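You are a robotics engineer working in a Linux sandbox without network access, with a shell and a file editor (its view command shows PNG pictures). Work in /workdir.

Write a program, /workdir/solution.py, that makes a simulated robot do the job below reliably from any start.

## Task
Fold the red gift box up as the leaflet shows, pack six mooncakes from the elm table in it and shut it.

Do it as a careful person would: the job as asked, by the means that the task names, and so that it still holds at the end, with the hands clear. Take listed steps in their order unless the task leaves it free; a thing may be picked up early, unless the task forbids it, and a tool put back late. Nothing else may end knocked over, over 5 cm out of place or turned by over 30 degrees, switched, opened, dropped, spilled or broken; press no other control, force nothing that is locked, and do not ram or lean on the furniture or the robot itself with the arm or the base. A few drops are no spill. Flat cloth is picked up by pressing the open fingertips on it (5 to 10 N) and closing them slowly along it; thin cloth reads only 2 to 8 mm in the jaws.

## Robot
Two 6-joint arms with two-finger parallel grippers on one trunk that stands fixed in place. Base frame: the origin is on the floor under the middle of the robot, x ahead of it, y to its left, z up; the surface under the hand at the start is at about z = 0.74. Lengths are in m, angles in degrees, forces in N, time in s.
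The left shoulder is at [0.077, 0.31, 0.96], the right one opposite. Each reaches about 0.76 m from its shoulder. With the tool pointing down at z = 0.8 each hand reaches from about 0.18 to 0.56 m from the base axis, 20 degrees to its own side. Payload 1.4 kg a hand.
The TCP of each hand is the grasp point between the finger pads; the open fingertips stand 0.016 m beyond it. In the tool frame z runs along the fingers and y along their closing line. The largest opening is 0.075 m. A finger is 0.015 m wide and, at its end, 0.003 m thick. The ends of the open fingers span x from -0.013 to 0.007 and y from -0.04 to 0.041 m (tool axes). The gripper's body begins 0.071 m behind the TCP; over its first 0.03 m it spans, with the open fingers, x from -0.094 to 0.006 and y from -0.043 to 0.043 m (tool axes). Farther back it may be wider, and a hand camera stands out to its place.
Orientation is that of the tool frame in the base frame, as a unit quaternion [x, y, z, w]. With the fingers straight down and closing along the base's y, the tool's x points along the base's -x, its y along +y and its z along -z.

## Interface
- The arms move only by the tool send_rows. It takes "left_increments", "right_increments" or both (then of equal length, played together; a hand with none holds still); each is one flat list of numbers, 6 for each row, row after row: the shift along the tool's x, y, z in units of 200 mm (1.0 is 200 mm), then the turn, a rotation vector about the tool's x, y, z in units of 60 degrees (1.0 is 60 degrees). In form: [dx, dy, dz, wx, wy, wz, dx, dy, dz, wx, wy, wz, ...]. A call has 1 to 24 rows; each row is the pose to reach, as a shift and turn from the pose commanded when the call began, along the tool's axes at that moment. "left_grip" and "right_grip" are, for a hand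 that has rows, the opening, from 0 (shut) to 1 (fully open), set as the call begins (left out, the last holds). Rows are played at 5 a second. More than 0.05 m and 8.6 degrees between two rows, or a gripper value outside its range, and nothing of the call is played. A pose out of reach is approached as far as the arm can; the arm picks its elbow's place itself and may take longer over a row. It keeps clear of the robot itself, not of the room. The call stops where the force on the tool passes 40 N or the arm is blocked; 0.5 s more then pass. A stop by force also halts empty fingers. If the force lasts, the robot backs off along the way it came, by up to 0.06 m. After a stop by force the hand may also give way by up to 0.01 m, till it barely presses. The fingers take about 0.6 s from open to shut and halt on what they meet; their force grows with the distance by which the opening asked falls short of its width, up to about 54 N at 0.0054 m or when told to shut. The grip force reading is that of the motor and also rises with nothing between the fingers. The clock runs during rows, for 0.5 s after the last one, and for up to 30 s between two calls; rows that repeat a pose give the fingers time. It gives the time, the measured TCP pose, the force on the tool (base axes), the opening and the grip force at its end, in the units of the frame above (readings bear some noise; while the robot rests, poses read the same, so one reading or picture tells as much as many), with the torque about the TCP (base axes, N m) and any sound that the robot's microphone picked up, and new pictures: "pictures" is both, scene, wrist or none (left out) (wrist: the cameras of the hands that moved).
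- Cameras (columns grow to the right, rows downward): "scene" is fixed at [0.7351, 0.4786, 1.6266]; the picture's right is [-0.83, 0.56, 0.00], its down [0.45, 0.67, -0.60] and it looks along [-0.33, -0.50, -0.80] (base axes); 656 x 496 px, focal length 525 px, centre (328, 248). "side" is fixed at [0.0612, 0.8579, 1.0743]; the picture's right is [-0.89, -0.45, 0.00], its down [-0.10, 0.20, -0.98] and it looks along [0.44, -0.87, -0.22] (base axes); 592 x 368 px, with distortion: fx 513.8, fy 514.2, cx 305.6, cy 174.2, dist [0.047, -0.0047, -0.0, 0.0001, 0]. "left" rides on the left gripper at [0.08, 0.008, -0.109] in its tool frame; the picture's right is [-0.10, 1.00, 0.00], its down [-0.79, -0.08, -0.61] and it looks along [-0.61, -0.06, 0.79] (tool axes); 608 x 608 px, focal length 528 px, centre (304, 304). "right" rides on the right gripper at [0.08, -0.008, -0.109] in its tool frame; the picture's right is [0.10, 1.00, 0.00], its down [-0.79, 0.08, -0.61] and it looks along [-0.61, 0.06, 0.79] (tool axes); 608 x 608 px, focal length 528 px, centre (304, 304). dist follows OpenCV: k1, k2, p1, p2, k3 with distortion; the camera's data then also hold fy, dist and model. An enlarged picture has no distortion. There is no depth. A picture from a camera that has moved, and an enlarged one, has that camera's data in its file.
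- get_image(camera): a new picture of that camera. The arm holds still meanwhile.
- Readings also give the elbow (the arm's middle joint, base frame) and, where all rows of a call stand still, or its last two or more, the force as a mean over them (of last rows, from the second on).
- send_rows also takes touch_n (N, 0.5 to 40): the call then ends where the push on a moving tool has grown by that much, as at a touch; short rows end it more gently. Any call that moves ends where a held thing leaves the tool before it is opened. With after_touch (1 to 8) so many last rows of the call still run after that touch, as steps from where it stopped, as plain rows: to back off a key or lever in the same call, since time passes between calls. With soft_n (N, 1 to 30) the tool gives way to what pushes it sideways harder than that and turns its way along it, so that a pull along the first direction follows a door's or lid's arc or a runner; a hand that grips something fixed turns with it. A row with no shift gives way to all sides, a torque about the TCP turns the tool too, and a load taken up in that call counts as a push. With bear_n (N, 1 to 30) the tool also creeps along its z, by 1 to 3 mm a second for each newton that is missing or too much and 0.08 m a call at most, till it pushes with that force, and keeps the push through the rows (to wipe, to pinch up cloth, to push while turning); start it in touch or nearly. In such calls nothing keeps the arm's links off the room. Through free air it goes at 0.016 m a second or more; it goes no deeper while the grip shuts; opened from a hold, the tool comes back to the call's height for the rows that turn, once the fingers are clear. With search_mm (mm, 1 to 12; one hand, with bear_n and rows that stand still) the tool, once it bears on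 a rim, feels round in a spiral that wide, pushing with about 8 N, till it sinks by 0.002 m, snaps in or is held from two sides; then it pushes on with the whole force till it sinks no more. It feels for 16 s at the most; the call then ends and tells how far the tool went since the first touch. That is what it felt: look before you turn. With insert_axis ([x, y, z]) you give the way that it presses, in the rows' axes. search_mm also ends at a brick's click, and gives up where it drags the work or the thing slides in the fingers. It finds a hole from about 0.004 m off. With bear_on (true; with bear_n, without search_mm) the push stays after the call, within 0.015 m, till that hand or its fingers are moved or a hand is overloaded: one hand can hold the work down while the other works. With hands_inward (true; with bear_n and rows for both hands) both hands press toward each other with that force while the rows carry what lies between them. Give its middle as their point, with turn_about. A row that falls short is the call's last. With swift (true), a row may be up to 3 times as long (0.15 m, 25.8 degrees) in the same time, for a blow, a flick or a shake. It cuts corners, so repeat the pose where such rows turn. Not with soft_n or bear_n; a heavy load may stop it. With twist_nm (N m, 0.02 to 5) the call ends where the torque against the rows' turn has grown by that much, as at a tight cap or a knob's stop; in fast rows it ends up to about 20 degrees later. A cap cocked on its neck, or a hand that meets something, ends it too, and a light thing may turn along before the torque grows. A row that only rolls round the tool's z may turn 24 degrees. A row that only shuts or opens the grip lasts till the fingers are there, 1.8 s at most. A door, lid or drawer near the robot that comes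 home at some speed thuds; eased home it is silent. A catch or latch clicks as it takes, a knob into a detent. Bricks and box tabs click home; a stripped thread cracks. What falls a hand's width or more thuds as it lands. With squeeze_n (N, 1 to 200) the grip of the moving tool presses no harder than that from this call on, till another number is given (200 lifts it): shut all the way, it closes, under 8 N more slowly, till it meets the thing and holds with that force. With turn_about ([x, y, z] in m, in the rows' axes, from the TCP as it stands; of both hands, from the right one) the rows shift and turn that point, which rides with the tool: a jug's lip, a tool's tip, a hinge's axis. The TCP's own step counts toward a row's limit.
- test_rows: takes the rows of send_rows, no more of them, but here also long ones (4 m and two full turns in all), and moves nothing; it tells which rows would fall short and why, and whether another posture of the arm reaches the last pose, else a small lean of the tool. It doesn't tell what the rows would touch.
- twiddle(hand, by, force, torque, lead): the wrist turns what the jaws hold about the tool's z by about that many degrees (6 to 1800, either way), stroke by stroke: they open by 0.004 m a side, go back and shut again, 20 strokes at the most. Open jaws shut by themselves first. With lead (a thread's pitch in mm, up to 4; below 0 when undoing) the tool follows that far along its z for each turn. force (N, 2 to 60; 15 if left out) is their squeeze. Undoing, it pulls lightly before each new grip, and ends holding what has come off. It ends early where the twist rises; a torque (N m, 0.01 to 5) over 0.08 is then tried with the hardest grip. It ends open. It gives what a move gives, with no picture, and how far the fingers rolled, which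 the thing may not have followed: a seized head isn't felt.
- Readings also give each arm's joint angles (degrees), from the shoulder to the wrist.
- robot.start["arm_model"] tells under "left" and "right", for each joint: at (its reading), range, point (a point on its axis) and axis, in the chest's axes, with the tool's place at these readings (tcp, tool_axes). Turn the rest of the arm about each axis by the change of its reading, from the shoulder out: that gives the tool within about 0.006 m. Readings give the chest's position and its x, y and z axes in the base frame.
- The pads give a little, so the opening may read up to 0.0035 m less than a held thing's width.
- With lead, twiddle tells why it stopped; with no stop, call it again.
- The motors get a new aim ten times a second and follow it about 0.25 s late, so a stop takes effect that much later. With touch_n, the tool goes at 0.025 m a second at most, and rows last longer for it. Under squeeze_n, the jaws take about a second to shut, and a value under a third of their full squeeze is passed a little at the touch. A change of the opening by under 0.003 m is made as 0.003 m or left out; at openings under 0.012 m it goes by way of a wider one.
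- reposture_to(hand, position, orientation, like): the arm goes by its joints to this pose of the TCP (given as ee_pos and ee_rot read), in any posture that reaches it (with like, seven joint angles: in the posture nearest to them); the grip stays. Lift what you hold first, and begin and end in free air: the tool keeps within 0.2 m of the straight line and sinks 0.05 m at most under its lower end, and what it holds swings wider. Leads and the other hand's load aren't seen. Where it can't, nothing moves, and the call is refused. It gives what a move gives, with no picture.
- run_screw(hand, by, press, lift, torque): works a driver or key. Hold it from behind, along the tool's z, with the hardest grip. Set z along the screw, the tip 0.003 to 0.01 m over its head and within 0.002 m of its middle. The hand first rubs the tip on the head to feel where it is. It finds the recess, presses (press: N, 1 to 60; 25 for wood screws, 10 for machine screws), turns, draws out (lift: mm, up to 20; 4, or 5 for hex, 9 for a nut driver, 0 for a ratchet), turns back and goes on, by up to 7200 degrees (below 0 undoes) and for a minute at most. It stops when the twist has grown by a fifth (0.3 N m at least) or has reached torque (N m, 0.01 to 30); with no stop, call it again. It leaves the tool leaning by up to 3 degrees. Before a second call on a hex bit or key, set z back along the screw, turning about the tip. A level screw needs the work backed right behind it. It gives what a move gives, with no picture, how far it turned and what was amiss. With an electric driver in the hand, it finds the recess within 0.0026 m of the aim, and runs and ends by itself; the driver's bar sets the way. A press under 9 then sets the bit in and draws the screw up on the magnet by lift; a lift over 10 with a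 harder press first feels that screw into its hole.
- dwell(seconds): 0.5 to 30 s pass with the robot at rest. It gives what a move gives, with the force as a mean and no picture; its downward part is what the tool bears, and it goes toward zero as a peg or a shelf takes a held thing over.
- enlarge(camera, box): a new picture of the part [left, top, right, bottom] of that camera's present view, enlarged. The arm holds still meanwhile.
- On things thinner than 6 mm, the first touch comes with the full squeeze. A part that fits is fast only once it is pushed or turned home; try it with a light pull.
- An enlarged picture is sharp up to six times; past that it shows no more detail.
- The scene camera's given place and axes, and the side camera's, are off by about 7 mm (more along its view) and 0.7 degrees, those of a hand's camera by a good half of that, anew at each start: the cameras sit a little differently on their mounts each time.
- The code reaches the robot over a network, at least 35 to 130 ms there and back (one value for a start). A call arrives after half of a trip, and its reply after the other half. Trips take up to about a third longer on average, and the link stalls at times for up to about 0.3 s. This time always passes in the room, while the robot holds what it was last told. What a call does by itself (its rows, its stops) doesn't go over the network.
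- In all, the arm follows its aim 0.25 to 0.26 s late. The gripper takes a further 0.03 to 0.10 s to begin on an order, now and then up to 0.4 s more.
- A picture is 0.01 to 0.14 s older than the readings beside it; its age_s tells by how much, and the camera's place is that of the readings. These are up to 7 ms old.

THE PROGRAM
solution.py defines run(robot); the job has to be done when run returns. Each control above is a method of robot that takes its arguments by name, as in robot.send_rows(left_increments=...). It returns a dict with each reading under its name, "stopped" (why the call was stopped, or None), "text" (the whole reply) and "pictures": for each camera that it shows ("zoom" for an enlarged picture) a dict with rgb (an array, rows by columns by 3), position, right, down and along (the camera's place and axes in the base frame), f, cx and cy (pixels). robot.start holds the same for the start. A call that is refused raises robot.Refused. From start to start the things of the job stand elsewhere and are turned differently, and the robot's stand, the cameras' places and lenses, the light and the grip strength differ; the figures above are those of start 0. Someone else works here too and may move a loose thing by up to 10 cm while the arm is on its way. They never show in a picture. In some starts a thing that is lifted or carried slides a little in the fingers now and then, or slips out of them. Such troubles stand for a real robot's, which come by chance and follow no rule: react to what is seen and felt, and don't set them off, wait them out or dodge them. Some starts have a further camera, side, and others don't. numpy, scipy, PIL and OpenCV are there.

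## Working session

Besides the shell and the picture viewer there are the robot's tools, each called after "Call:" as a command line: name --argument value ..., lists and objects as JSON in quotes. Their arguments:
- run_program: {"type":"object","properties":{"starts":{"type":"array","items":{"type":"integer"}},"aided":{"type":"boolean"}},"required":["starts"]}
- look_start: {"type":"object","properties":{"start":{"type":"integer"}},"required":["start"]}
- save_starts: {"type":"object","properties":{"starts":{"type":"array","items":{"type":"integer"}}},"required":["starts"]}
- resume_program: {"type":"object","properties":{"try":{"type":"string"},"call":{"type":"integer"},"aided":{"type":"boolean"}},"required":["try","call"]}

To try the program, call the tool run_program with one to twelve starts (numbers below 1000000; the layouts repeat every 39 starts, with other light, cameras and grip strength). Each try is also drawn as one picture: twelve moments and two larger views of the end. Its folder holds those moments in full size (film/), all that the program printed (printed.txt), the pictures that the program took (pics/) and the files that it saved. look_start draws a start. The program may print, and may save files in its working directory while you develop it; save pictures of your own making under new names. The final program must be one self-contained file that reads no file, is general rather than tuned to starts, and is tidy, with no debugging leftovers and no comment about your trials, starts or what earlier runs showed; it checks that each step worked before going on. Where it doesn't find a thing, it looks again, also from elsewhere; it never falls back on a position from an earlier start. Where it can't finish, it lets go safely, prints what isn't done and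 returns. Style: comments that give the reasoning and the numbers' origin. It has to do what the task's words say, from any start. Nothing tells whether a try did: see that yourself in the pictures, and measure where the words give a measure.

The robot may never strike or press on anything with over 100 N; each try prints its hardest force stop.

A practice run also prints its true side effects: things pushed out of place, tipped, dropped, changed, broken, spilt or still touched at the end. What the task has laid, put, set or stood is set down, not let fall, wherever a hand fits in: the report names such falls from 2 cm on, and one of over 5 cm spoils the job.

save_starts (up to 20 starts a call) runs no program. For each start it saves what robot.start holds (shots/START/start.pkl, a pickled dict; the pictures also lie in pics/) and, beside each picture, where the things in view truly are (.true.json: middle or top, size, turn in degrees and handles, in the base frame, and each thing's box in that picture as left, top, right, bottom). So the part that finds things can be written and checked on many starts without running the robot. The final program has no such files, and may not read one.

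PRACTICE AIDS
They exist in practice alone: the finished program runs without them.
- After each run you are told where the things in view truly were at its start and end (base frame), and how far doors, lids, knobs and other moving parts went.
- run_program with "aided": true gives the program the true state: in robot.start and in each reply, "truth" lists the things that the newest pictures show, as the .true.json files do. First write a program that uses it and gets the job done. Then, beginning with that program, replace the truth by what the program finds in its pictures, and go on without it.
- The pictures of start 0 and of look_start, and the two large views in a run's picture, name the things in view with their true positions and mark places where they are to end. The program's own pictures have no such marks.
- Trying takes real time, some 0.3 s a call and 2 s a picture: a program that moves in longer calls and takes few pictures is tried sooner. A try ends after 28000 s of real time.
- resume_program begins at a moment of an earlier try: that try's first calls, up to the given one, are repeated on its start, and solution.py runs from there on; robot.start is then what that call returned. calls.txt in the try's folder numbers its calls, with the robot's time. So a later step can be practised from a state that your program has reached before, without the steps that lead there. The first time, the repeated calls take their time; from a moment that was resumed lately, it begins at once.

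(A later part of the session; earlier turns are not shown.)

```bash
cd /workdir; cat dev/sk.py
```

```text
LENGTH = {"side": 0.041, "inner": 0.0401, "flap": 0.0325, "wing": 0.033}
FLAT = np.eye(4)


def kind(name):
    return name if isinstance(name, str) else name[0]


def tipped(s, tilt, pivot):
    """The floor's motion that raises side s, about a line on the table under the other side."""
    return about([-s * pivot, 0, 0], turn(-s * Y, tilt))


class Bite:
    """A way for the jaws to take a panel: where along its crease, how slanted, and which way round."""

    def __init__(self, name, along, slant, flip):
        self.name, self.along, self.slant, self.flip = name, along, slant, flip
        self.axis, self.length = PANELS[name][2], LENGTH.get(kind(name))
        self.touch = tuple(lineage(name)[:2]) + ("floor",)[:len(lineage(name)) == 1]

    def motion(self, folds, floor):
        return floor @ fold(folds)[self.name]

    def held(self, folds, out, floor=FLAT, width=0.004, force=0 * Z):
        T = self.motion(folds, floor) @ grasp(self.name, self.along, out, self.slant, self.flip)
        return Key(T, width, force, folds=folds, touch=self.touch, floor=floor)

    def under(self, folds, slope, width, depth, floor=FLAT, force=0 * Z, slant=1, skew=0):
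        """The outer finger against the free edge, the fingers' plane at a slope to the table."""
        edge = apply(self.motion(folds, floor), on_panel(self.name, self.along, self.length, -CARD / 2))
        R = turn(self.axis, slope) @ turn(np.cross(Z, self.axis), skew * np.sign(self.slant))
        axes = R @ grasp(self.name, 0, 0, slant * self.slant, self.flip)[:3, :3]
        # A slanted finger stands on a corner of its end.
        depth = depth - 0.004 * abs(np.sin(np.radians(slant * self.slant)))
        tip = edge - depth * R @ np.cross(Z, self.axis)
        return Key(pose(axes, tip + R @ Z * width / 2), width, force, -self.flip * Y * width / 2, folds, self.touch, floor)

    def lift(self, shape, lean, push, load=(0, 0)):
        """Land beside the free edge, lift it, and let it slide in between the fingers."""
        def edge(share):
            return apply(self.motion(*shape(share)), on_panel(self.name, self.along, self.length))

        clear = 0.024 / edge(0.2)[2] * 0.2
        keys = []
        for share, width, depth, slant, skew in ((0, 70, 0, 0, -6), (0.8 * clear, 60, 0, 0, -6), (clear, 60, 0, 1, -6),
                                                 (clear + 0.06, 45, 0, 1, 5), (0.6, 30, 0, 1, 2), (1, 19, 0, 1, 0), (1, 19, 24, 1, 0)):
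            folds, floor = shape(share)
            rise = (edge(share + 0.01) - edge(share))
            force = push * unit(np.cross(self.axis, rise)) + np.interp(share, [0, 0.4, 1], [0, *load]) * unit(rise)
            keys.append(self.under(folds, 83 - (lean - 7) * share ** 2, width * MM, depth * MM, floor, force, slant, skew))
        beside = keys[0].but(0.012 * np.cross(Z, self.axis), force=-6 * Z)
        return [beside.but(0.045 * Z, force=0 * Z), beside, keys[0].but(force=keys[0].force - 4 * Z)] + keys[1:]


def near_shape(tilt):
    return lambda share: ({}, tipped(1, share * tilt, 0.1375))


def far_shape(tilt):
    return lambda share: ({NEAR: OVER - tilt * (1 - share)}, tipped(-1, share * tilt, 0.0964))


def front_shape(share):
    soft = min(share / 0.45, 1)
    return {"front": 58 * share, "rim": 9 * soft, "inner": 7 * soft}, FLAT


def lid_shape(share):
    return {"back": 26 * share, "lid": 17 * share, "flap": 3 * share}, FLAT


def from_above(name, depth, lean, flip):
    """A bite on an ear or a wing from the end of its crease that is uppermost once it stands."""
    axis = PANELS[name][2]
    sign, top = (name[1] * axis[0], 0.0176) if "ear" in name[0] else (axis[1], 0.054)
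    return Bite(name, sign * (top - depth), -sign * (90 - lean), flip)


def pressing(g, side, point, tilt, swing, roll, force, states=(({}, FLAT),)):
    """A shut hand bearing on the flat card or the table, leaning back toward its own shoulder."""
    out = point - apply(inverse(g.B), g.h[side].chain.point[0])
    azimuth = np.degrees(np.arctan2(out[1], out[0])) + swing
    R = aim(heading(azimuth, tilt), -heading(azimuth + roll))
    T = pose(R, point + 0.004 * Z * np.hypot(*R[2, :2]))
    return [Key(T, 0, force, folds=folds, touch=("floor", ("side", 1), ("side", -1)), floor=floor) for folds, floor in states]


def land(g, side, key, tag=None):
    free = key.but(force=0 * Z)
    g.do(side, free.but((0, 0, 0.005)), free.but((0, 0, -0.008)), key, step=0.012, joint_step=3, tag=tag)


SLANTS = [0, -20, 20, -35, 35, -50, 50]
ALONGS = [-0.045, 0, 0.045]
NEAR, FAR = ("side", 1), ("side", -1)
OVER = 147


def other(side):
    return SIDES[side == "left"]


def pair(first, second):
    """The roomiest two of two rankings that leave room between the arms as well."""
    best = None
    for a, b in itertools.product(first, second):
        if a[1] != b[1] and (best is None or min(a[0], b[0]) > best[0]):
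            score = min(a[0], b[0], between(a[4], b[4]) / 0.1)
            if best is None or score > best[0]:
                best = score, a, b
    return best or (-9, None, None)


def take_edge(g, side, keys):
    g.travel(side, keys[0])
    land(g, side, keys[1], 'landed')
    g.do(side, keys[2], step=0.008, joint_step=3, tag='touch')
    for key in keys[3:]:
        g.do(side, key, grip=key.width, step=0.012, turn_step=4, joint_step=5, tag='lift')
    g.do(side, key.but(force=key.force / 2), grip=0, squeeze_n=200, hold=3, tag='pinch')


def let_go(g, side, key, width=0.03):
    g.do(side, key, grip=width, hold=2)
    g.do(side, key.but(back=0.05), step=0.03)


def arc(bite, start, end, out, folds={}, force=-4 * Z):
    count = int(np.ceil(abs(end - start) / 20))
    return [bite.held({**folds, bite.name: a}, out, force=force) for a in np.linspace(start, end, count + 1)[1:]]


def wait(g, seconds, side=None, key=None):
    g.call('dwell', seconds=seconds)


def straddle(bite, folds, width, pinned, force):
    """Both fingertips level with the card, the inner one bearing on the parent panel near the crease."""
    key = bite.held({**folds, bite.name: 90}, 0.0)
    stand = 0.005 * abs(np.sin(np.radians(bite.slant))) + CARD / 2
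    out = np.cross(Z, bite.axis)
    return key.but(out * (width / 2 - pinned) + stand * Z, width=width, force=force, at=bite.flip * Y * width / 2,
                   folds=folds)


def near_side(g):
    def near(tl, *how):
        b = Bite(NEAR, *how)
        k = b.lift(near_shape(tl[0]), tl[1], 4)
        return [b.held({NEAR: OVER}, 0.022, force=-4 * Z), k[2], k[-2], k[4], b.held({NEAR: 20, FAR: 48}, 0.022, tipped(1, 48, 0.0964))]

    def helper(y, *v):
        return (pressing(g, second, np.array([-0.145, y, 0]), *v, 2 * X - 9 * Z, [({}, FLAT), ({}, tipped(1, 30, 0.1375))]))

    def presser(y, *v):
        return pressing(g, second, np.array([-0.102, y, CARD]), *v, -16 * Z, [({FAR: 48}, tipped(1, 48, 0.0964))])

    best = None
    for side in SIDES:
        second = other(side)
        lifts = g.rank(near, [[(30, 30), (38, 22)], [0, -0.03, 0.03], [-30, 30], [1, -1]], [side], must=False)
        if not lifts or lifts[0][0] < 0.2: continue
        stops = g.rank(helper, [[0, -0.03, 0.03], [5, 20, 35], [-60, -35, 0, 35, 60], [0, -90, 90]], [second], top=50, must=False)
        presses = g.rank(presser, [[0.02, 0.05], [5, 20, 35], [-60, -35, 0, 35, 60], [0, -90, 90]], [second], top=50, must=False)
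        for lift in lifts[:4]:
            a, b = pair([lift], [s for s in stops if abs(s[2][0] - (-lift[2][1])) < 0.031]), pair([lift], presses)
            if best is None or min(a[0], b[0]) > best[0]:
                best = min(a[0], b[0]), lift, a[2], b[2]
    score, lift, stop, press = best
    g.say(score, lift[:3], stop[:3], press[:3])
    side, second, stop, press = lift[1], stop[1], stop[3][0], press[3][0]
    (tilt, lean), bite = lift[2][0], Bite(NEAR, *lift[2][1:])
    g.travel(second, stop.but(0.05 * Z, force=0 * Z, touch=()))
    land(g, second, stop, 'stop')
    take_edge(g, side, bite.lift(near_shape(tilt), lean, 4))
    free = press.but(force=0 * Z)
    g.do(second, stop.but(force=0 * Z), stop.but(0.05 * Z, force=0 * Z), free.but(0.06 * Z), tag='hop')
    g.do(second, free.but(0.03 * Z), free, press, step=0.012, joint_step=3, tag='press')
    g.do(side, bite.held({NEAR: 20, FAR: 48}, 0.022, tipped(1, 48, 0.0964)), tag='raised')
    wait(g, 5)
    g.do(second, free, free.but(0.07 * Z), tag='off')
    g.park(second)
    g.do(side, bite.held({NEAR: 50}, 0.022, tipped(1, 20, 0.0964)), bite.held({NEAR: 80}, 0.022, tipped(1, 6, 0.0964)), tag='lowered')
    g.do(side, *arc(bite, 80, OVER, 0.022), step=0.008, tag='over', pictures='both')
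    wait(g, 10)
    key = bite.held({NEAR: 90}, 0.022)
    g.do(side, key, tag='back')
    let_go(g, side, key)
    g.park(side)


def far_side(g):
    def far(*how):
        b = Bite(FAR, *how)
        return [straddle(b, {}, 0.066, 0.012, -8 * Z), b.held({FAR: OVER}, 0.017, force=-4 * Z), b.held({FAR: 90}, 0.017), b.held({FAR: 90}, 0.06, width=0.03)]
    found = g.rank(far, [ALONGS, SLANTS, [1, -1]])
    g.say([(round(f[0], 2), f[1], f[2]) for f in found[:4]], g.room(found[0][1], found[0][3], explain=True))
    _, side, how, keys, _ = found[0]
    bite = Bite(FAR, *how)
    g.travel(side, keys[0].but(0.05 * Z, force=0 * Z))
    land(g, side, keys[0], 'pinned')
    g.do(side, straddle(bite, {}, 0.04, 0.008, -8 * Z), grip=0.04, hold=1, tag='half')
    g.do(side, straddle(bite, {}, 0.02, 0.006, -8 * Z), grip=0.02, hold=2, tag='up')
    g.do(side, straddle(bite, {}, 0.02, 0.006, -10 * Z).but(0.004 * X), hold=1, tag='reseat')
    g.do(side, straddle(bite, {}, 0.008, 0.003, -8 * Z), grip=0.008, hold=2, tag='up')
    key = bite.held({FAR: 90}, 0.016)
    g.do(side, key, tag='raised')
    g.do(side, key, grip=0, hold=2, tag='pinch')
    g.do(side, *arc(bite, 90, OVER, 0.017), tag='over', pictures='both')
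    wait(g, 10)
    key = bite.held({FAR: 88}, 0.019)
    g.do(side, key, tag='back')
    let_go(g, side, key)
    g.park(side)


def leaning(g, side, point, tilt, swing, roll):
    out = point - apply(inverse(g.B), g.h[side].chain.point[0])
    azimuth = np.degrees(np.arctan2(out[1], out[0])) + swing
    return aim(heading(azimuth, tilt), -heading(azimuth + roll))


def holds(g, side, points, force=16):
    """Ways to bear on the flat card with both open fingertips."""
    def make(point, tilt, swing, roll):
        R = leaning(g, side, np.array([*point, 0]), tilt, swing, roll)
        key = Key(pose(R, [*point, CARD + 0.004 * np.hypot(*R[2, :2])]), 0.06, -force * Z, touch=("floor", "lid", "back", "front", "rim", "inner", "flap"))
        return [key, key.but(0.05 * Z, force=0 * Z)]
    return g.rank(make, [points, [0, 15, 30], [-60, -30, 0, 30, 60], [0, 180]], [side], top=60)


def ear_keys(g, name, lean, flip, first, out=0.024):
    """Down over the standing ear, round its crease with it, part of the way back, and up."""
    bite = from_above(name, 0.018, lean, flip)
    skew = np.tan(np.radians(first - g.rest.get(name, 0)))

    def at(angle, width=0.004):
        return bite.held({("side", name[1]): 86, name: angle}, out, width=width)

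    start = at(first, 0.028 + 0.03 * abs(skew))
    start = start.but(-flip * start.T[:3, 1] * (out + 0.004) * skew, folds={})
    return [start.but(back=0.045), start, at(first), at(85), at(130), at(78), at(78, 0.022), at(78, 0.022).but(back=0.045)]


def ear_ways(g, side, name):
    found = g.rank(functools.partial(ear_keys, g, name), [[0, 12, 24, 36], [1, -1], [0, 18, 34]], [side], top=24, must=False)
    return sorted([(min(f[0], 1) - f[2][2] / 200 - f[2][0] / 400, *f[1:]) for f in found], key=lambda f: -f[0])


def ears(g, end):
    side = "left" if end == "front ear" else "right"
    second = other(side)
    ways = [ear_ways(g, side, (end, s)) for s in (1, -1)]
    options = holds(g, second, [(0, 0.15), (0, 0.19)] if end == "front ear" else [(0, -0.1), (0, -0.135)])
    best = max(options, key=lambda h: min(pair([h], w)[0] for w in ways))
    g.say(best[:3])
    hold = best[3]
    g.travel(second, hold[1])
    land(g, second, hold[0], 'hold')
    for s, way in zip((1, -1), ways):
        score, _, way = pair([best], way)
        keys = way[3]
        g.say(score, way[:3], g.room(side, keys, explain=True))
        g.travel(side, keys[0])
        g.do(side, keys[1], hold=1)
        g.do(side, keys[2], grip=0, step=0.006, hold=2, tag='pinch')
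        g.do(side, *keys[3:5], step=0.012, turn_step=8, tag='turned')
        wait(g, 8)
        g.do(side, keys[5], turn_step=8)
        g.do(side, keys[6], grip=keys[6].width, hold=2)
        g.do(side, keys[7], tag='off', pictures='wrist')
        g.rest[end, s] = 75
    return side, second, hold


def rehold(g, side, old, new):
    if old is not None:
        g.do(side, old[0].but(force=0 * Z), old[1])
    g.travel(side, new[1])
    land(g, side, new[0], 'hold')
    return new


def front_wall(g, hold):
    def make(lean, *how):
        b = Bite("inner", *how)
        k = b.lift(front_shape, lean, 4.5, (4, 2.5))
        return [k[2], k[-2], k[4]] + [b.held({"front": f, "rim": r, "inner": i}, out, force=-push * Z) for f, r, i, out, push in
                                      ((28, 10, 62, 0.024, 4), (3, 18, 112, 0.024, 6), (25, 3, 72, 0.024, 0), (25, 3, 72, 0.07, 0))]
    found = g.rank(make, [[12, 20], [0, -0.018, 0.018], [-30, 30], [1, -1]], ["left"])
    g.say([(round(f[0], 2), f[1], f[2]) for f in found[:4]], g.room(found[0][1], found[0][3], explain=True))
    _, side, how, keys, _ = found[0]
    second = other(side)
    bite = Bite("inner", *how[1:])
    early = (found[0][0], side, how, keys, g.room(side, keys[:3])[1])
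    score, _, near = pair([early], holds(g, second, [(0, 0.02), (0, 0.04)], 22))
    g.say(score, near[:3])
    hold = rehold(g, second, hold, near[3])
    take_edge(g, side, bite.lift(front_shape, how[0], 4.5, (4, 2.5)))
    g.do(side, keys[3], step=0.012, tag='low')
    g.do(second, hold[0].but(force=0 * Z), hold[1])
    g.park(second)
    g.do(side, keys[4], step=0.012, tag='over')
    wait(g, 9)
    g.do(side, keys[5], tag='eased')
    let_go(g, side, keys[5])


def over_the_roof(g, slant, flip):
    """The outer finger pushes the front wall upright; the inner one rides on the roof and presses it down."""
    R = Bite("front", 0, slant, flip).held({"front": 90}, 0).T[:3, :3]
    stand = 0.004 * abs(np.sin(np.radians(slant)))

    def key(outer, across, force, folds):
        outer, across = np.array([0, *outer]) * MM, np.array([0, *across]) * MM
        T = pose(turn(X, angle_about(Y, across, X)) @ R, outer + across / 2 + stand * Z)
        return Key(T, np.linalg.norm(across), (0, *force), folds=dict(zip(("front", "rim", "inner"), folds)),
                   touch=("inner", "rim", "front"))

    rest = [g.rest[name] for name in ("front", "rim", "inner")]
    return [key((-162, 65), (24, 33), (0, 0), rest), key((-162, 11), (24, 33), (0, 0), rest),
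            key((-140, 11), (24, 33), (0, 0), rest), key((-120, 19), (24, 33), (1, 0), (36, 4, 82)),
            key((-97, 23), (24, 33), (2, 0), (50, 4, 92)), key((-85, 25), (24, 33), (5, 0), (70, 4, 85)),
            key((-76, 26), (24, 33), (6, 0), (90, 4, 72)), key((-76, 25), (27, 20), (3, -3), (90, 10, 88)),
            key((-76, 23), (26, 8), (2, -4), (90, 30, 98)), key((-76, 20), (18, 0), (1, -4), (90, 58, 100)),
            key((-75.4, 17), (9.4, 0), (0, -4), (90, 90, 90))]


def roll(g, hold):
    found = g.rank(functools.partial(over_the_roof, g), [SLANTS[:5], [1, -1]], ["left"])
    g.say([(round(f[0], 2), f[1], f[2]) for f in found[:4]], g.room(found[0][1], found[0][3], explain=True))
    score, way, floor = pair(found, holds(g, "right", [(0, 0.03), (0, 0.05)], 22))
    g.say(score, way[:3], floor[:3])
    _, side, how, keys, _ = way
    g.travel(side, keys[0])
    rehold(g, "right", hold, floor[3])
    g.do(side, keys[1], tag='beside', pictures='wrist')
    for key in keys[2:-1]:
        g.do(side, key, grip=key.width, step=0.006, turn_step=3, tag='roof', pictures='wrist', hold=15 * (key is keys[6]))
    centre = keys[-1]
    g.do(side, centre, grip=0, squeeze_n=30, hold=4, tag='squeezed', pictures='wrist')
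    g.do(side, centre.but(force=-20 * Z), step=0.006, hold=4, tag='pushed', pictures='wrist')
    g.do(side, centre.but(force=0 * Z), step=0.006, tag='eased')
    g.do(side, centre.but(force=0 * Z), grip=0.05, hold=3, tag='open', squeeze_n=200)
    g.do(side, centre.but(back=0.07, force=0 * Z), tag='up', pictures='wrist')


def both(g, keys, step=0.02, hold=0, tag=None):
    """Both hands at once, key by key."""
    paths = {side: [] for side in keys}
    q = {side: g.h[side].chain.joints(g.h[side].cmd) for side in keys}
    for stage in zip(*keys.values()):
        ends = {side: g.angles_for(side, key)[1] for side, key in zip(keys, stage)}
        count = max(len(g.joint_path(side, [ends[side]], step, 6.0, 6, q[side])) for side in keys)
        for side in keys:
            paths[side] += [g.h[side].chain.forward(q[side] + (ends[side] - q[side]) * (k + 1) / count) for k in range(count)]
        q = ends
    g.check(g.play({side: path + path[-1:] * hold for side, path in paths.items()}))
    if tag:
        for side in keys: g.report(side, keys[side][-1], tag)


def drag(g, goal, press=7.0):
    """Slide the card over the table under the fingertips of both hands."""
    motion = inverse(g.B) @ goal

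    def moved(key, share, slide=0.0):
        D = blend(np.eye(4), motion, share)
        way = apply(motion, key.T[:3, 3]) - key.T[:3, 3]
        return Key(D @ key.T, key.width, key.force + slide * press * way / max(np.linalg.norm(way), 0.02), touch=key.touch, floor=D)

    def ways(side, points):
        def make(point, tilt, swing, roll):
            R = leaning(g, side, np.array([*point, 0]), tilt, swing, roll)
            key = Key(pose(R, [*point, CARD + 0.004 * np.hypot(*R[2, :2])]), 0.03, -press * Z, touch=("floor", "lid", "back", "front", "rim", "inner", "flap"))
            return [key, moved(key, 1, 0.5), key.but(0.05 * Z, force=0 * Z)]
        return g.rank(make, [points, [0, 15, 30], [-30, 0, 30], [0, 180]], [side], top=10)

    score, *found = pair(ways("left", [(0, -0.095), (0, -0.05)]), ways("right", [(0, 0.2), (0, 0.16)]))
    g.say(score, [f[:3] for f in found])
    for f in found:
        g.travel(f[1], f[3][2])
    keys = {f[1]: f[3][0] for f in found}
    both(g, {side: [k.but(0.005 * Z, force=0 * Z), k.but(-0.004 * Z, force=0 * Z), k] for side, k in keys.items()}, 0.012, tag='down')
    both(g, {side: [moved(k, u, 0.4) for u in (0.25, 0.5, 0.75, 1)] for side, k in keys.items()}, 0.015, 1, 'dragged')
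    both(g, {side: [moved(k, 1), moved(k, 1).but(0.05 * Z, force=0 * Z)] for side, k in keys.items()}, 0.012, tag='up')


def bearing(g, side, point, tilt, swing, force, folds, touch, back=0.01):
    """The sloping edge of the shut fingers laid across a standing edge."""
    R = leaning(g, side, point, tilt, swing, 0)
    at = np.array([-0.006 - 0.74 * back, 0, -back])
    return Key(pose(R, point - R @ at), 0, force, at, folds, touch)
```

```bash
cd /workdir; cat dev/core.py dev/model.py dev/shape.py
```

```text
import copy
import functools
import itertools

import numpy as np
import cv2
from scipy.optimize import least_squares
from scipy.spatial.distance import cdist
from scipy.spatial.transform import Rotation

X, Y, Z = np.eye(3)
SIDES = ("left", "right")


def unit(v):
    v = np.asarray(v, float)
    return v / np.linalg.norm(v)


def rot(vector):
    """Rotation matrix of a rotation vector in radians."""
    return cv2.Rodrigues(np.asarray(vector, float))[0]


def turn(axis, degrees):
    return rot(unit(axis) * np.radians(degrees))


def rotvec(matrix):
    return Rotation.from_matrix(matrix).as_rotvec()


def pose(rotation=None, position=(0, 0, 0)):
    T = np.eye(4)
    if rotation is not None:
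        T[:3, :3] = rotation
    T[:3, 3] = position
    return T


def inverse(T):
    return pose(T[:3, :3].T, -T[:3, :3].T @ T[:3, 3])


def apply(T, points):
    return np.asarray(points, float) @ T[:3, :3].T + T[:3, 3]


def about(point, rotation):
    """The motion that turns about a point."""
    point = np.asarray(point, float)
    return pose(rotation, point - rotation @ point)


def nudge(six):
    return pose(rot(six[3:6]), six[:3])


def blend(A, B, share):
    R = A[:3, :3] @ rot(share * rotvec(A[:3, :3].T @ B[:3, :3]))
    return pose(R, A[:3, 3] + share * (B[:3, 3] - A[:3, 3]))


def gap(A, B):
    """Distance in metres and angle in degrees between two poses."""
    return (np.linalg.norm(A[:3, 3] - B[:3, 3]),
            np.degrees(np.linalg.norm(rotvec(A[:3, :3].T @ B[:3, :3]))))


def aim(along, camera_side):
    """Tool axes with the fingers along a direction and the tool's x (the camera) toward a side."""
    z = unit(along)
    x = unit(np.asarray(camera_side, float) - z * np.dot(camera_side, z))
    return np.column_stack([x, np.cross(z, x), z])


def angle_about(a, b, axis):
    return np.degrees(np.arctan2(np.dot(np.cross(a, b), axis),
                                 np.dot(a, b) - np.dot(a, axis) * np.dot(b, axis)))


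class Chain:
    """The six joints of an arm, from robot.start["arm_model"]."""

    def __init__(self, model, chest):
        used = [0, 1, 3, 4, 5, 6]
        self.used = used
        self.at = np.array(model["at"])[used]
        self.range = np.array(model["range"])[used]
        self.point = apply(chest, np.array(model["point"])[used])
        self.axis = np.array([unit(chest[:3, :3] @ model["axis"][k]) for k in used])
        axes = Rotation.from_matrix(np.array(model["tool_axes"]).T).as_matrix()
        self.tool = chest @ pose(axes, model["tcp"])
        p, a = self.point, self.axis
        # The last two axes meet in the wrist point, which makes the inverse a closed form.
        self.wrist = p[5] + a[5] * np.dot(p[4] - p[5], a[5])
        self.wrist_in_tool = apply(inverse(self.tool), self.wrist)

    def frames(self, q):
        T, out = np.eye(4), []
        for point, axis, angle in zip(self.point, self.axis, np.radians(q - self.at)):
            T = T @ about(point, rot(axis * angle))
            out.append(T)
        return out

    def forward(self, q):
        return self.frames(q)[-1] @ self.tool

    def lines(self, q):
        """Points on the joints' axes and their directions at these angles."""
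        frames = self.frames(q)
        return (np.array([apply(F, p) for F, p in zip(frames, self.point)]),
                np.array([F[:3, :3] @ a for F, a in zip(frames, self.axis)]))

    def weight_torques(self, q):
        """What each joint carries (N m), for the link masses of a light arm of this size."""
        p, a = self.lines(q)
        T = self.forward(q)
        centres = np.array([(p[1] + p[2]) / 2, (p[2] + p[3]) / 2, (p[3] + p[4]) / 2,
                            apply(T, self.wrist_in_tool), apply(T, [-0.044, 0, -0.09])])
        weights = -9.81 * np.outer([1.5, 1.0, 0.5, 0.4, 0.75], Z)
        return np.array([0.0] + [np.cross(centres[j - 1:] - p[j], weights[j - 1:]).sum(0) @ a[j]
                                 for j in range(1, 6)])

    def joints(self, T):
        """Joint angles (elbow up) for a tool pose, or None beyond the arm's length."""
        p, a = self.point, self.axis
        wrist = apply(T, self.wrist_in_tool)
        q = np.zeros(6)
        q[0] = angle_about(self.wrist - p[0], wrist - p[0], a[0])
        back = about(p[0], turn(a[0], -q[0]))
        T, wrist, n = back @ T, apply(back, wrist), a[1]
        link = T[:3, 2] - n * np.dot(T[:3, 2], n)
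        if np.linalg.norm(link) < 1e-3:
            return None
        pitch = angle_about(self.wrist - p[3], link, n)
        reach = wrist - turn(n, pitch) @ (self.wrist - p[3]) - p[1]
        upper, fore = p[2] - p[1], p[3] - p[2]
        lu, lf, d = (np.linalg.norm(np.cross(v, n)) for v in (upper, fore, reach))
        bend = (d * d - lu * lu - lf * lf) / (2 * lu * lf)
        if abs(bend) > 1:
            return None
        elbow = np.degrees(np.arccos(bend)) - angle_about(upper, fore, n)
        q[1] = angle_about(upper + turn(n, elbow) @ fore, reach, n)
        q[2] = elbow * np.sign(np.dot(a[2], n))
        q[3] = (pitch - q[1] - elbow) * np.sign(np.dot(a[3], n))
        R = turn(n, -pitch) @ T[:3, :3]
        q[4] = angle_about(self.tool[:3, 2], R[:, 2], a[4])
        q[5] = angle_about(self.tool[:3, 0], turn(a[4], -q[4]) @ R[:, 0], a[5])
        middle = self.range.mean(1)
        return (self.at + q - middle + 180) % 360 - 180 + middle

    def margin(self, T):
        """Degrees left to the nearest joint limit; negative where the pose is out of reach."""
        q = self.joints(T)
        if q is None:
            return -90.0
        return float(min((q - self.range[:, 0]).min(), (self.range[:, 1] - q).min()))


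class View:
    """A picture with its pinhole model; T is the camera's pose (x right, y down, z along)."""

    def __init__(self, data):
        self.rgb = data.get("rgb")
        self.f, self.centre = data["f"], np.array([data["cx"], data["cy"]], float)
        axes = np.column_stack([data["right"], data["down"], data["along"]])
        self.T = pose(Rotation.from_matrix(axes).as_matrix(), data["position"])

    def project(self, points, T=None):
        local = apply(inverse(self.T if T is None else T), points)
        # Pixel centres lie at whole numbers in the array, at halves in the camera's data.
        return self.f * local[..., :2] / np.maximum(local[..., 2:], 1e-3) + self.centre - 0.5

    def rays(self, pixels, T=None):
        flat = (np.asarray(pixels, float) + 0.5 - self.centre) / self.f
        local = np.concatenate([flat, np.ones_like(flat[..., :1])], -1)
        return local @ (self.T if T is None else T)[:3, :3].T

    def on_level(self, pixels, height, T=None):
        T = self.T if T is None else T
        rays = self.rays(pixels, T)
        return T[:3, 3] + rays * (height - T[2, 3]) / rays[..., 2:]


# ---------------------------------------------------------------------------------------------
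# The carton. Box frame: origin on the table under the middle of the floor panel, y toward the
# lid, z up. Outlines are the die line of the flat blank in mm; creases lie in the card's
# middle plane.

MM = 0.001
CARD = 2.7 * MM


def mirrored(half):
    return list(half) + [(-x, y) for x, y in half[::-1]]


def die_line():
    """name: (parent, point on the crease, crease axis that folds the panel up, outline)."""
    panels = {
        "floor": (None, (0, 0), X, mirrored([(96.4, -74.1), (96.4, 74.2)])),
        "front": ("floor", (0, -74.1), -X, mirrored([(97.9, -115.2), (97.9, -74.1)])),
        "rim": ("front", (0, -115.2), -X, mirrored([(94.1, -121.9), (94.1, -115.2)])),
        "inner": ("rim", (0, -121.9), -X, mirrored([(90.9, -162), (94.1, -121.9)])),
        "back": ("floor", (0, 74.2), X, mirrored([(96.4, 74.2), (96.4, 115.2)])),
        "lid": ("back", (0, 115.2), X, mirrored([(92.5, 115.2), (92.5, 253.1)])),
        "flap": ("lid", (0, 253.1), X, mirrored([(87, 253.1), (75.5, 285.6)])),
    }
    halves = {
        "side": ("floor", (96.4, 0), -Y, [(96.4, -70.7), (137.5, -70.7), (137.5, 70.7), (96.4, 70.7)]),
        "front ear": ("side", (118, -70.7), -X,
                      [(100, -70.7), (100, -124.8), (125.7, -124.8), (135.6, -104.8), (135.6, -70.7)]),
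        "back ear": ("side", (118, 70.7), X,
                     [(100, 70.7), (135.6, 70.7), (135.6, 98.9), (125.6, 118.8), (100, 118.8)]),
        "wing": ("lid", (92.2, 184), -Y, [(92.2, 121.1), (96.9, 122.1), (101.9, 124.4), (110.7, 132.9),
                                          (117.9, 143.5), (125, 157.4), (125, 233.5), (92.2, 245.9)]),
    }
    for name, (parent, (x, y), axis, outline) in halves.items():
        for s in (1, -1):
            panels[name, s] = ((parent, s) if parent in halves else parent, (s * x, y), axis * [1, s, 1],
                               [(s * a, b) for a, b in outline[::s]])
    return {name: (parent, np.array([*point, 1.35]) * MM, axis, np.array(outline) * MM)
            for name, (parent, point, axis, outline) in panels.items()}


PANELS = die_line()
NAMES = list(PANELS)
CREASES = NAMES[1:]


def lineage(name):
    """The creases between a panel and the floor."""
    return [] if name == "floor" else [name] + lineage(PANELS[name][0])


def fold(angles):
    """Each panel's motion from its place in the flat blank, for crease angles in degrees."""
    out = {"floor": np.eye(4)}
    for name in CREASES:
        parent, point, axis, _ = PANELS[name]
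        out[name] = out[parent] @ about(point, turn(axis, angles.get(name, 0.0)))
    return out


def cut_edges(spacing=3 * MM):
    """Points along the cut edges of the flat blank: place, outward normal, panel number."""
    def covered(p):
        return any(cv2.pointPolygonTest((o / MM).astype(np.float32), tuple(p / MM), False) >= 0
                   for *_, o in PANELS.values())

    def tab(name, p):
        return name == "inner" and p[1] < -161 * MM and 34 * MM < abs(p[0]) < 72 * MM

    lines = [(name, a, b) for name, (*_, o) in PANELS.items() for a, b in zip(o, np.roll(o, -1, 0))]
    rows = []
    for name, a, b in lines:
        count = int(np.linalg.norm(b - a) / spacing)
        normal = unit([b[1] - a[1], a[0] - b[0]])
        for share in (np.arange(count) + 0.5) / max(count, 1):
            p = a + share * (b - a)
            if not covered(p + 2 * MM * normal) and not tab(name, p):
                rows.append([*p, *normal, NAMES.index(name)])
    for s in (1, -1):
        for x in s * np.arange(39, 69, 3) * MM:
            rows += [[x, -164.9 * MM, 0, -1, NAMES.index("inner")],
                     [x, -65.9 * MM, 0, -1, 0], [x, -70.7 * MM, 0, 1, 0]]
    rows = np.array(rows)
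    flat = np.zeros((len(rows), 1))
    return np.hstack([rows[:, :2], flat]), np.hstack([rows[:, 2:4], flat]), rows[:, 4].astype(int)


EDGE_AT, EDGE_OUT, EDGE_PANEL = cut_edges()


# ---------------------------------------------------------------------------------------------
# The robot's shape as balls (x, y, z, radius), for choosing poses that touch nothing.

TIP = pose(None, [0, 0, 16 * MM])     # the fingertips' middle in the tool frame
JAWS = 0.075
STIFFNESS = np.array([80, 80, 80, 10, 10, 10.0])     # N m per rad: torque over command minus reading


def finger_balls():
    """One finger in the tip frame, its inner face at y = 0: a wedge that widens away from the camera."""
    balls = []
    for back in (2, 7, 13, 20, 28, 37, 47, 58, 70):
        radius = np.interp(back, [0, 26, 70], [1.5, 3.8, 11])
        heel = np.interp(back, [0, 46, 61, 70], [-6, -40, -55, -88]) + radius
        count = 2 + int((6 - radius - heel) / (radius + 5))
        balls += [(x, radius, -back, radius) for x in np.linspace(6 - radius, heel, count)]
    return np.array(balls) * MM


FINGER = finger_balls()
PALM = MM * np.array([(x, y, -96, 15) for x in (-80, -56, -32, -8) for y in (-30, -10, 10, 30)]
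                     + [(-44, 0, z, 32) for z in (-125, -150, -180)]
                     + [(10, 0, -160, 12), (36, 0, -152, 12), (62, 0, -144, 12), (90, 0, -136, 22)])


def hand_balls(T, width):
    fingers = FINGER + [0, width / 2, 0, 0]
    balls = np.vstack([fingers, fingers * [1, -1, 1, 1], PALM])
    return np.column_stack([apply(T, balls[:, :3]), balls[:, 3]])


def arm_balls(chain, q):
    """The wrist's motor, the forearm and the upper arm."""
    p, a = chain.lines(q)
    wrist = p[5] + a[5] * np.dot(p[4] - p[5], a[5])
    centres = ([wrist + 0.035 * a[4], wrist + 0.068 * a[4], (wrist + 0.05 * a[4] + p[3]) / 2]
               + [p[3] + (p[2] - p[3]) * u for u in (0, 0.2, 0.4, 0.6, 0.8, 1)]
               + [p[2] + (p[1] - p[2]) * u for u in (0.25, 0.5, 0.75)])
    return np.column_stack([centres, [0.032] * 3 + [0.04] * 9])


def coarse(balls):
    """Enough of a hand's and arm's balls to tell the distance between two arms."""
    return balls[[0, 12, 20, 26, 31, 35, 36, 48, 56, 62, 67, 71, 72, 75, 84, 87] + list(range(88, len(balls)))]


def between(a, b):
    return (cdist(a[:, :3], b[:, :3]) - a[:, 3:] - b[:, 3]).min()


def from_trunk(balls):
    """Room left to the beam and the arms' feet, as wide as the robot's own check takes them."""
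    x, y, z, r = balls.T
    beam = np.hypot(np.maximum(x - 0.162, 0), np.maximum(np.maximum(0.775 - z, z - 0.858), 0))
    feet = np.sqrt((x - 0.06) ** 2 + (abs(y) - 0.3) ** 2 + np.maximum(z - 0.96, 0) ** 2) - 0.07
    return (np.minimum(beam, feet) - r).min()


def panel_sides():
    """Each panel as eight half planes (normal x, normal y, offset)."""
    out = []
    for *_, outline in PANELS.values():
        normals = np.array([unit([b[1] - a[1], a[0] - b[0]]) for a, b in zip(outline, np.roll(outline, -1, 0))])
        out.append(np.resize(np.column_stack([normals, (normals * outline).sum(1)]), (8, 3)))
    return np.array(out)


PANEL_SIDES = panel_sides()


def from_panels(motions, balls):
    """The distance of each ball from each panel."""
    local = (balls[:, :3] - motions[:, None, :3, 3]) @ motions[:, :3, :3]
    beside = (PANEL_SIDES[..., :2] @ local[..., :2].transpose(0, 2, 1) - PANEL_SIDES[..., 2:]).max(1)
    return np.hypot(np.maximum(beside, 0), np.maximum(abs(local[..., 2] - CARD / 2) - CARD / 2, 0)) - balls[:, 3]
```

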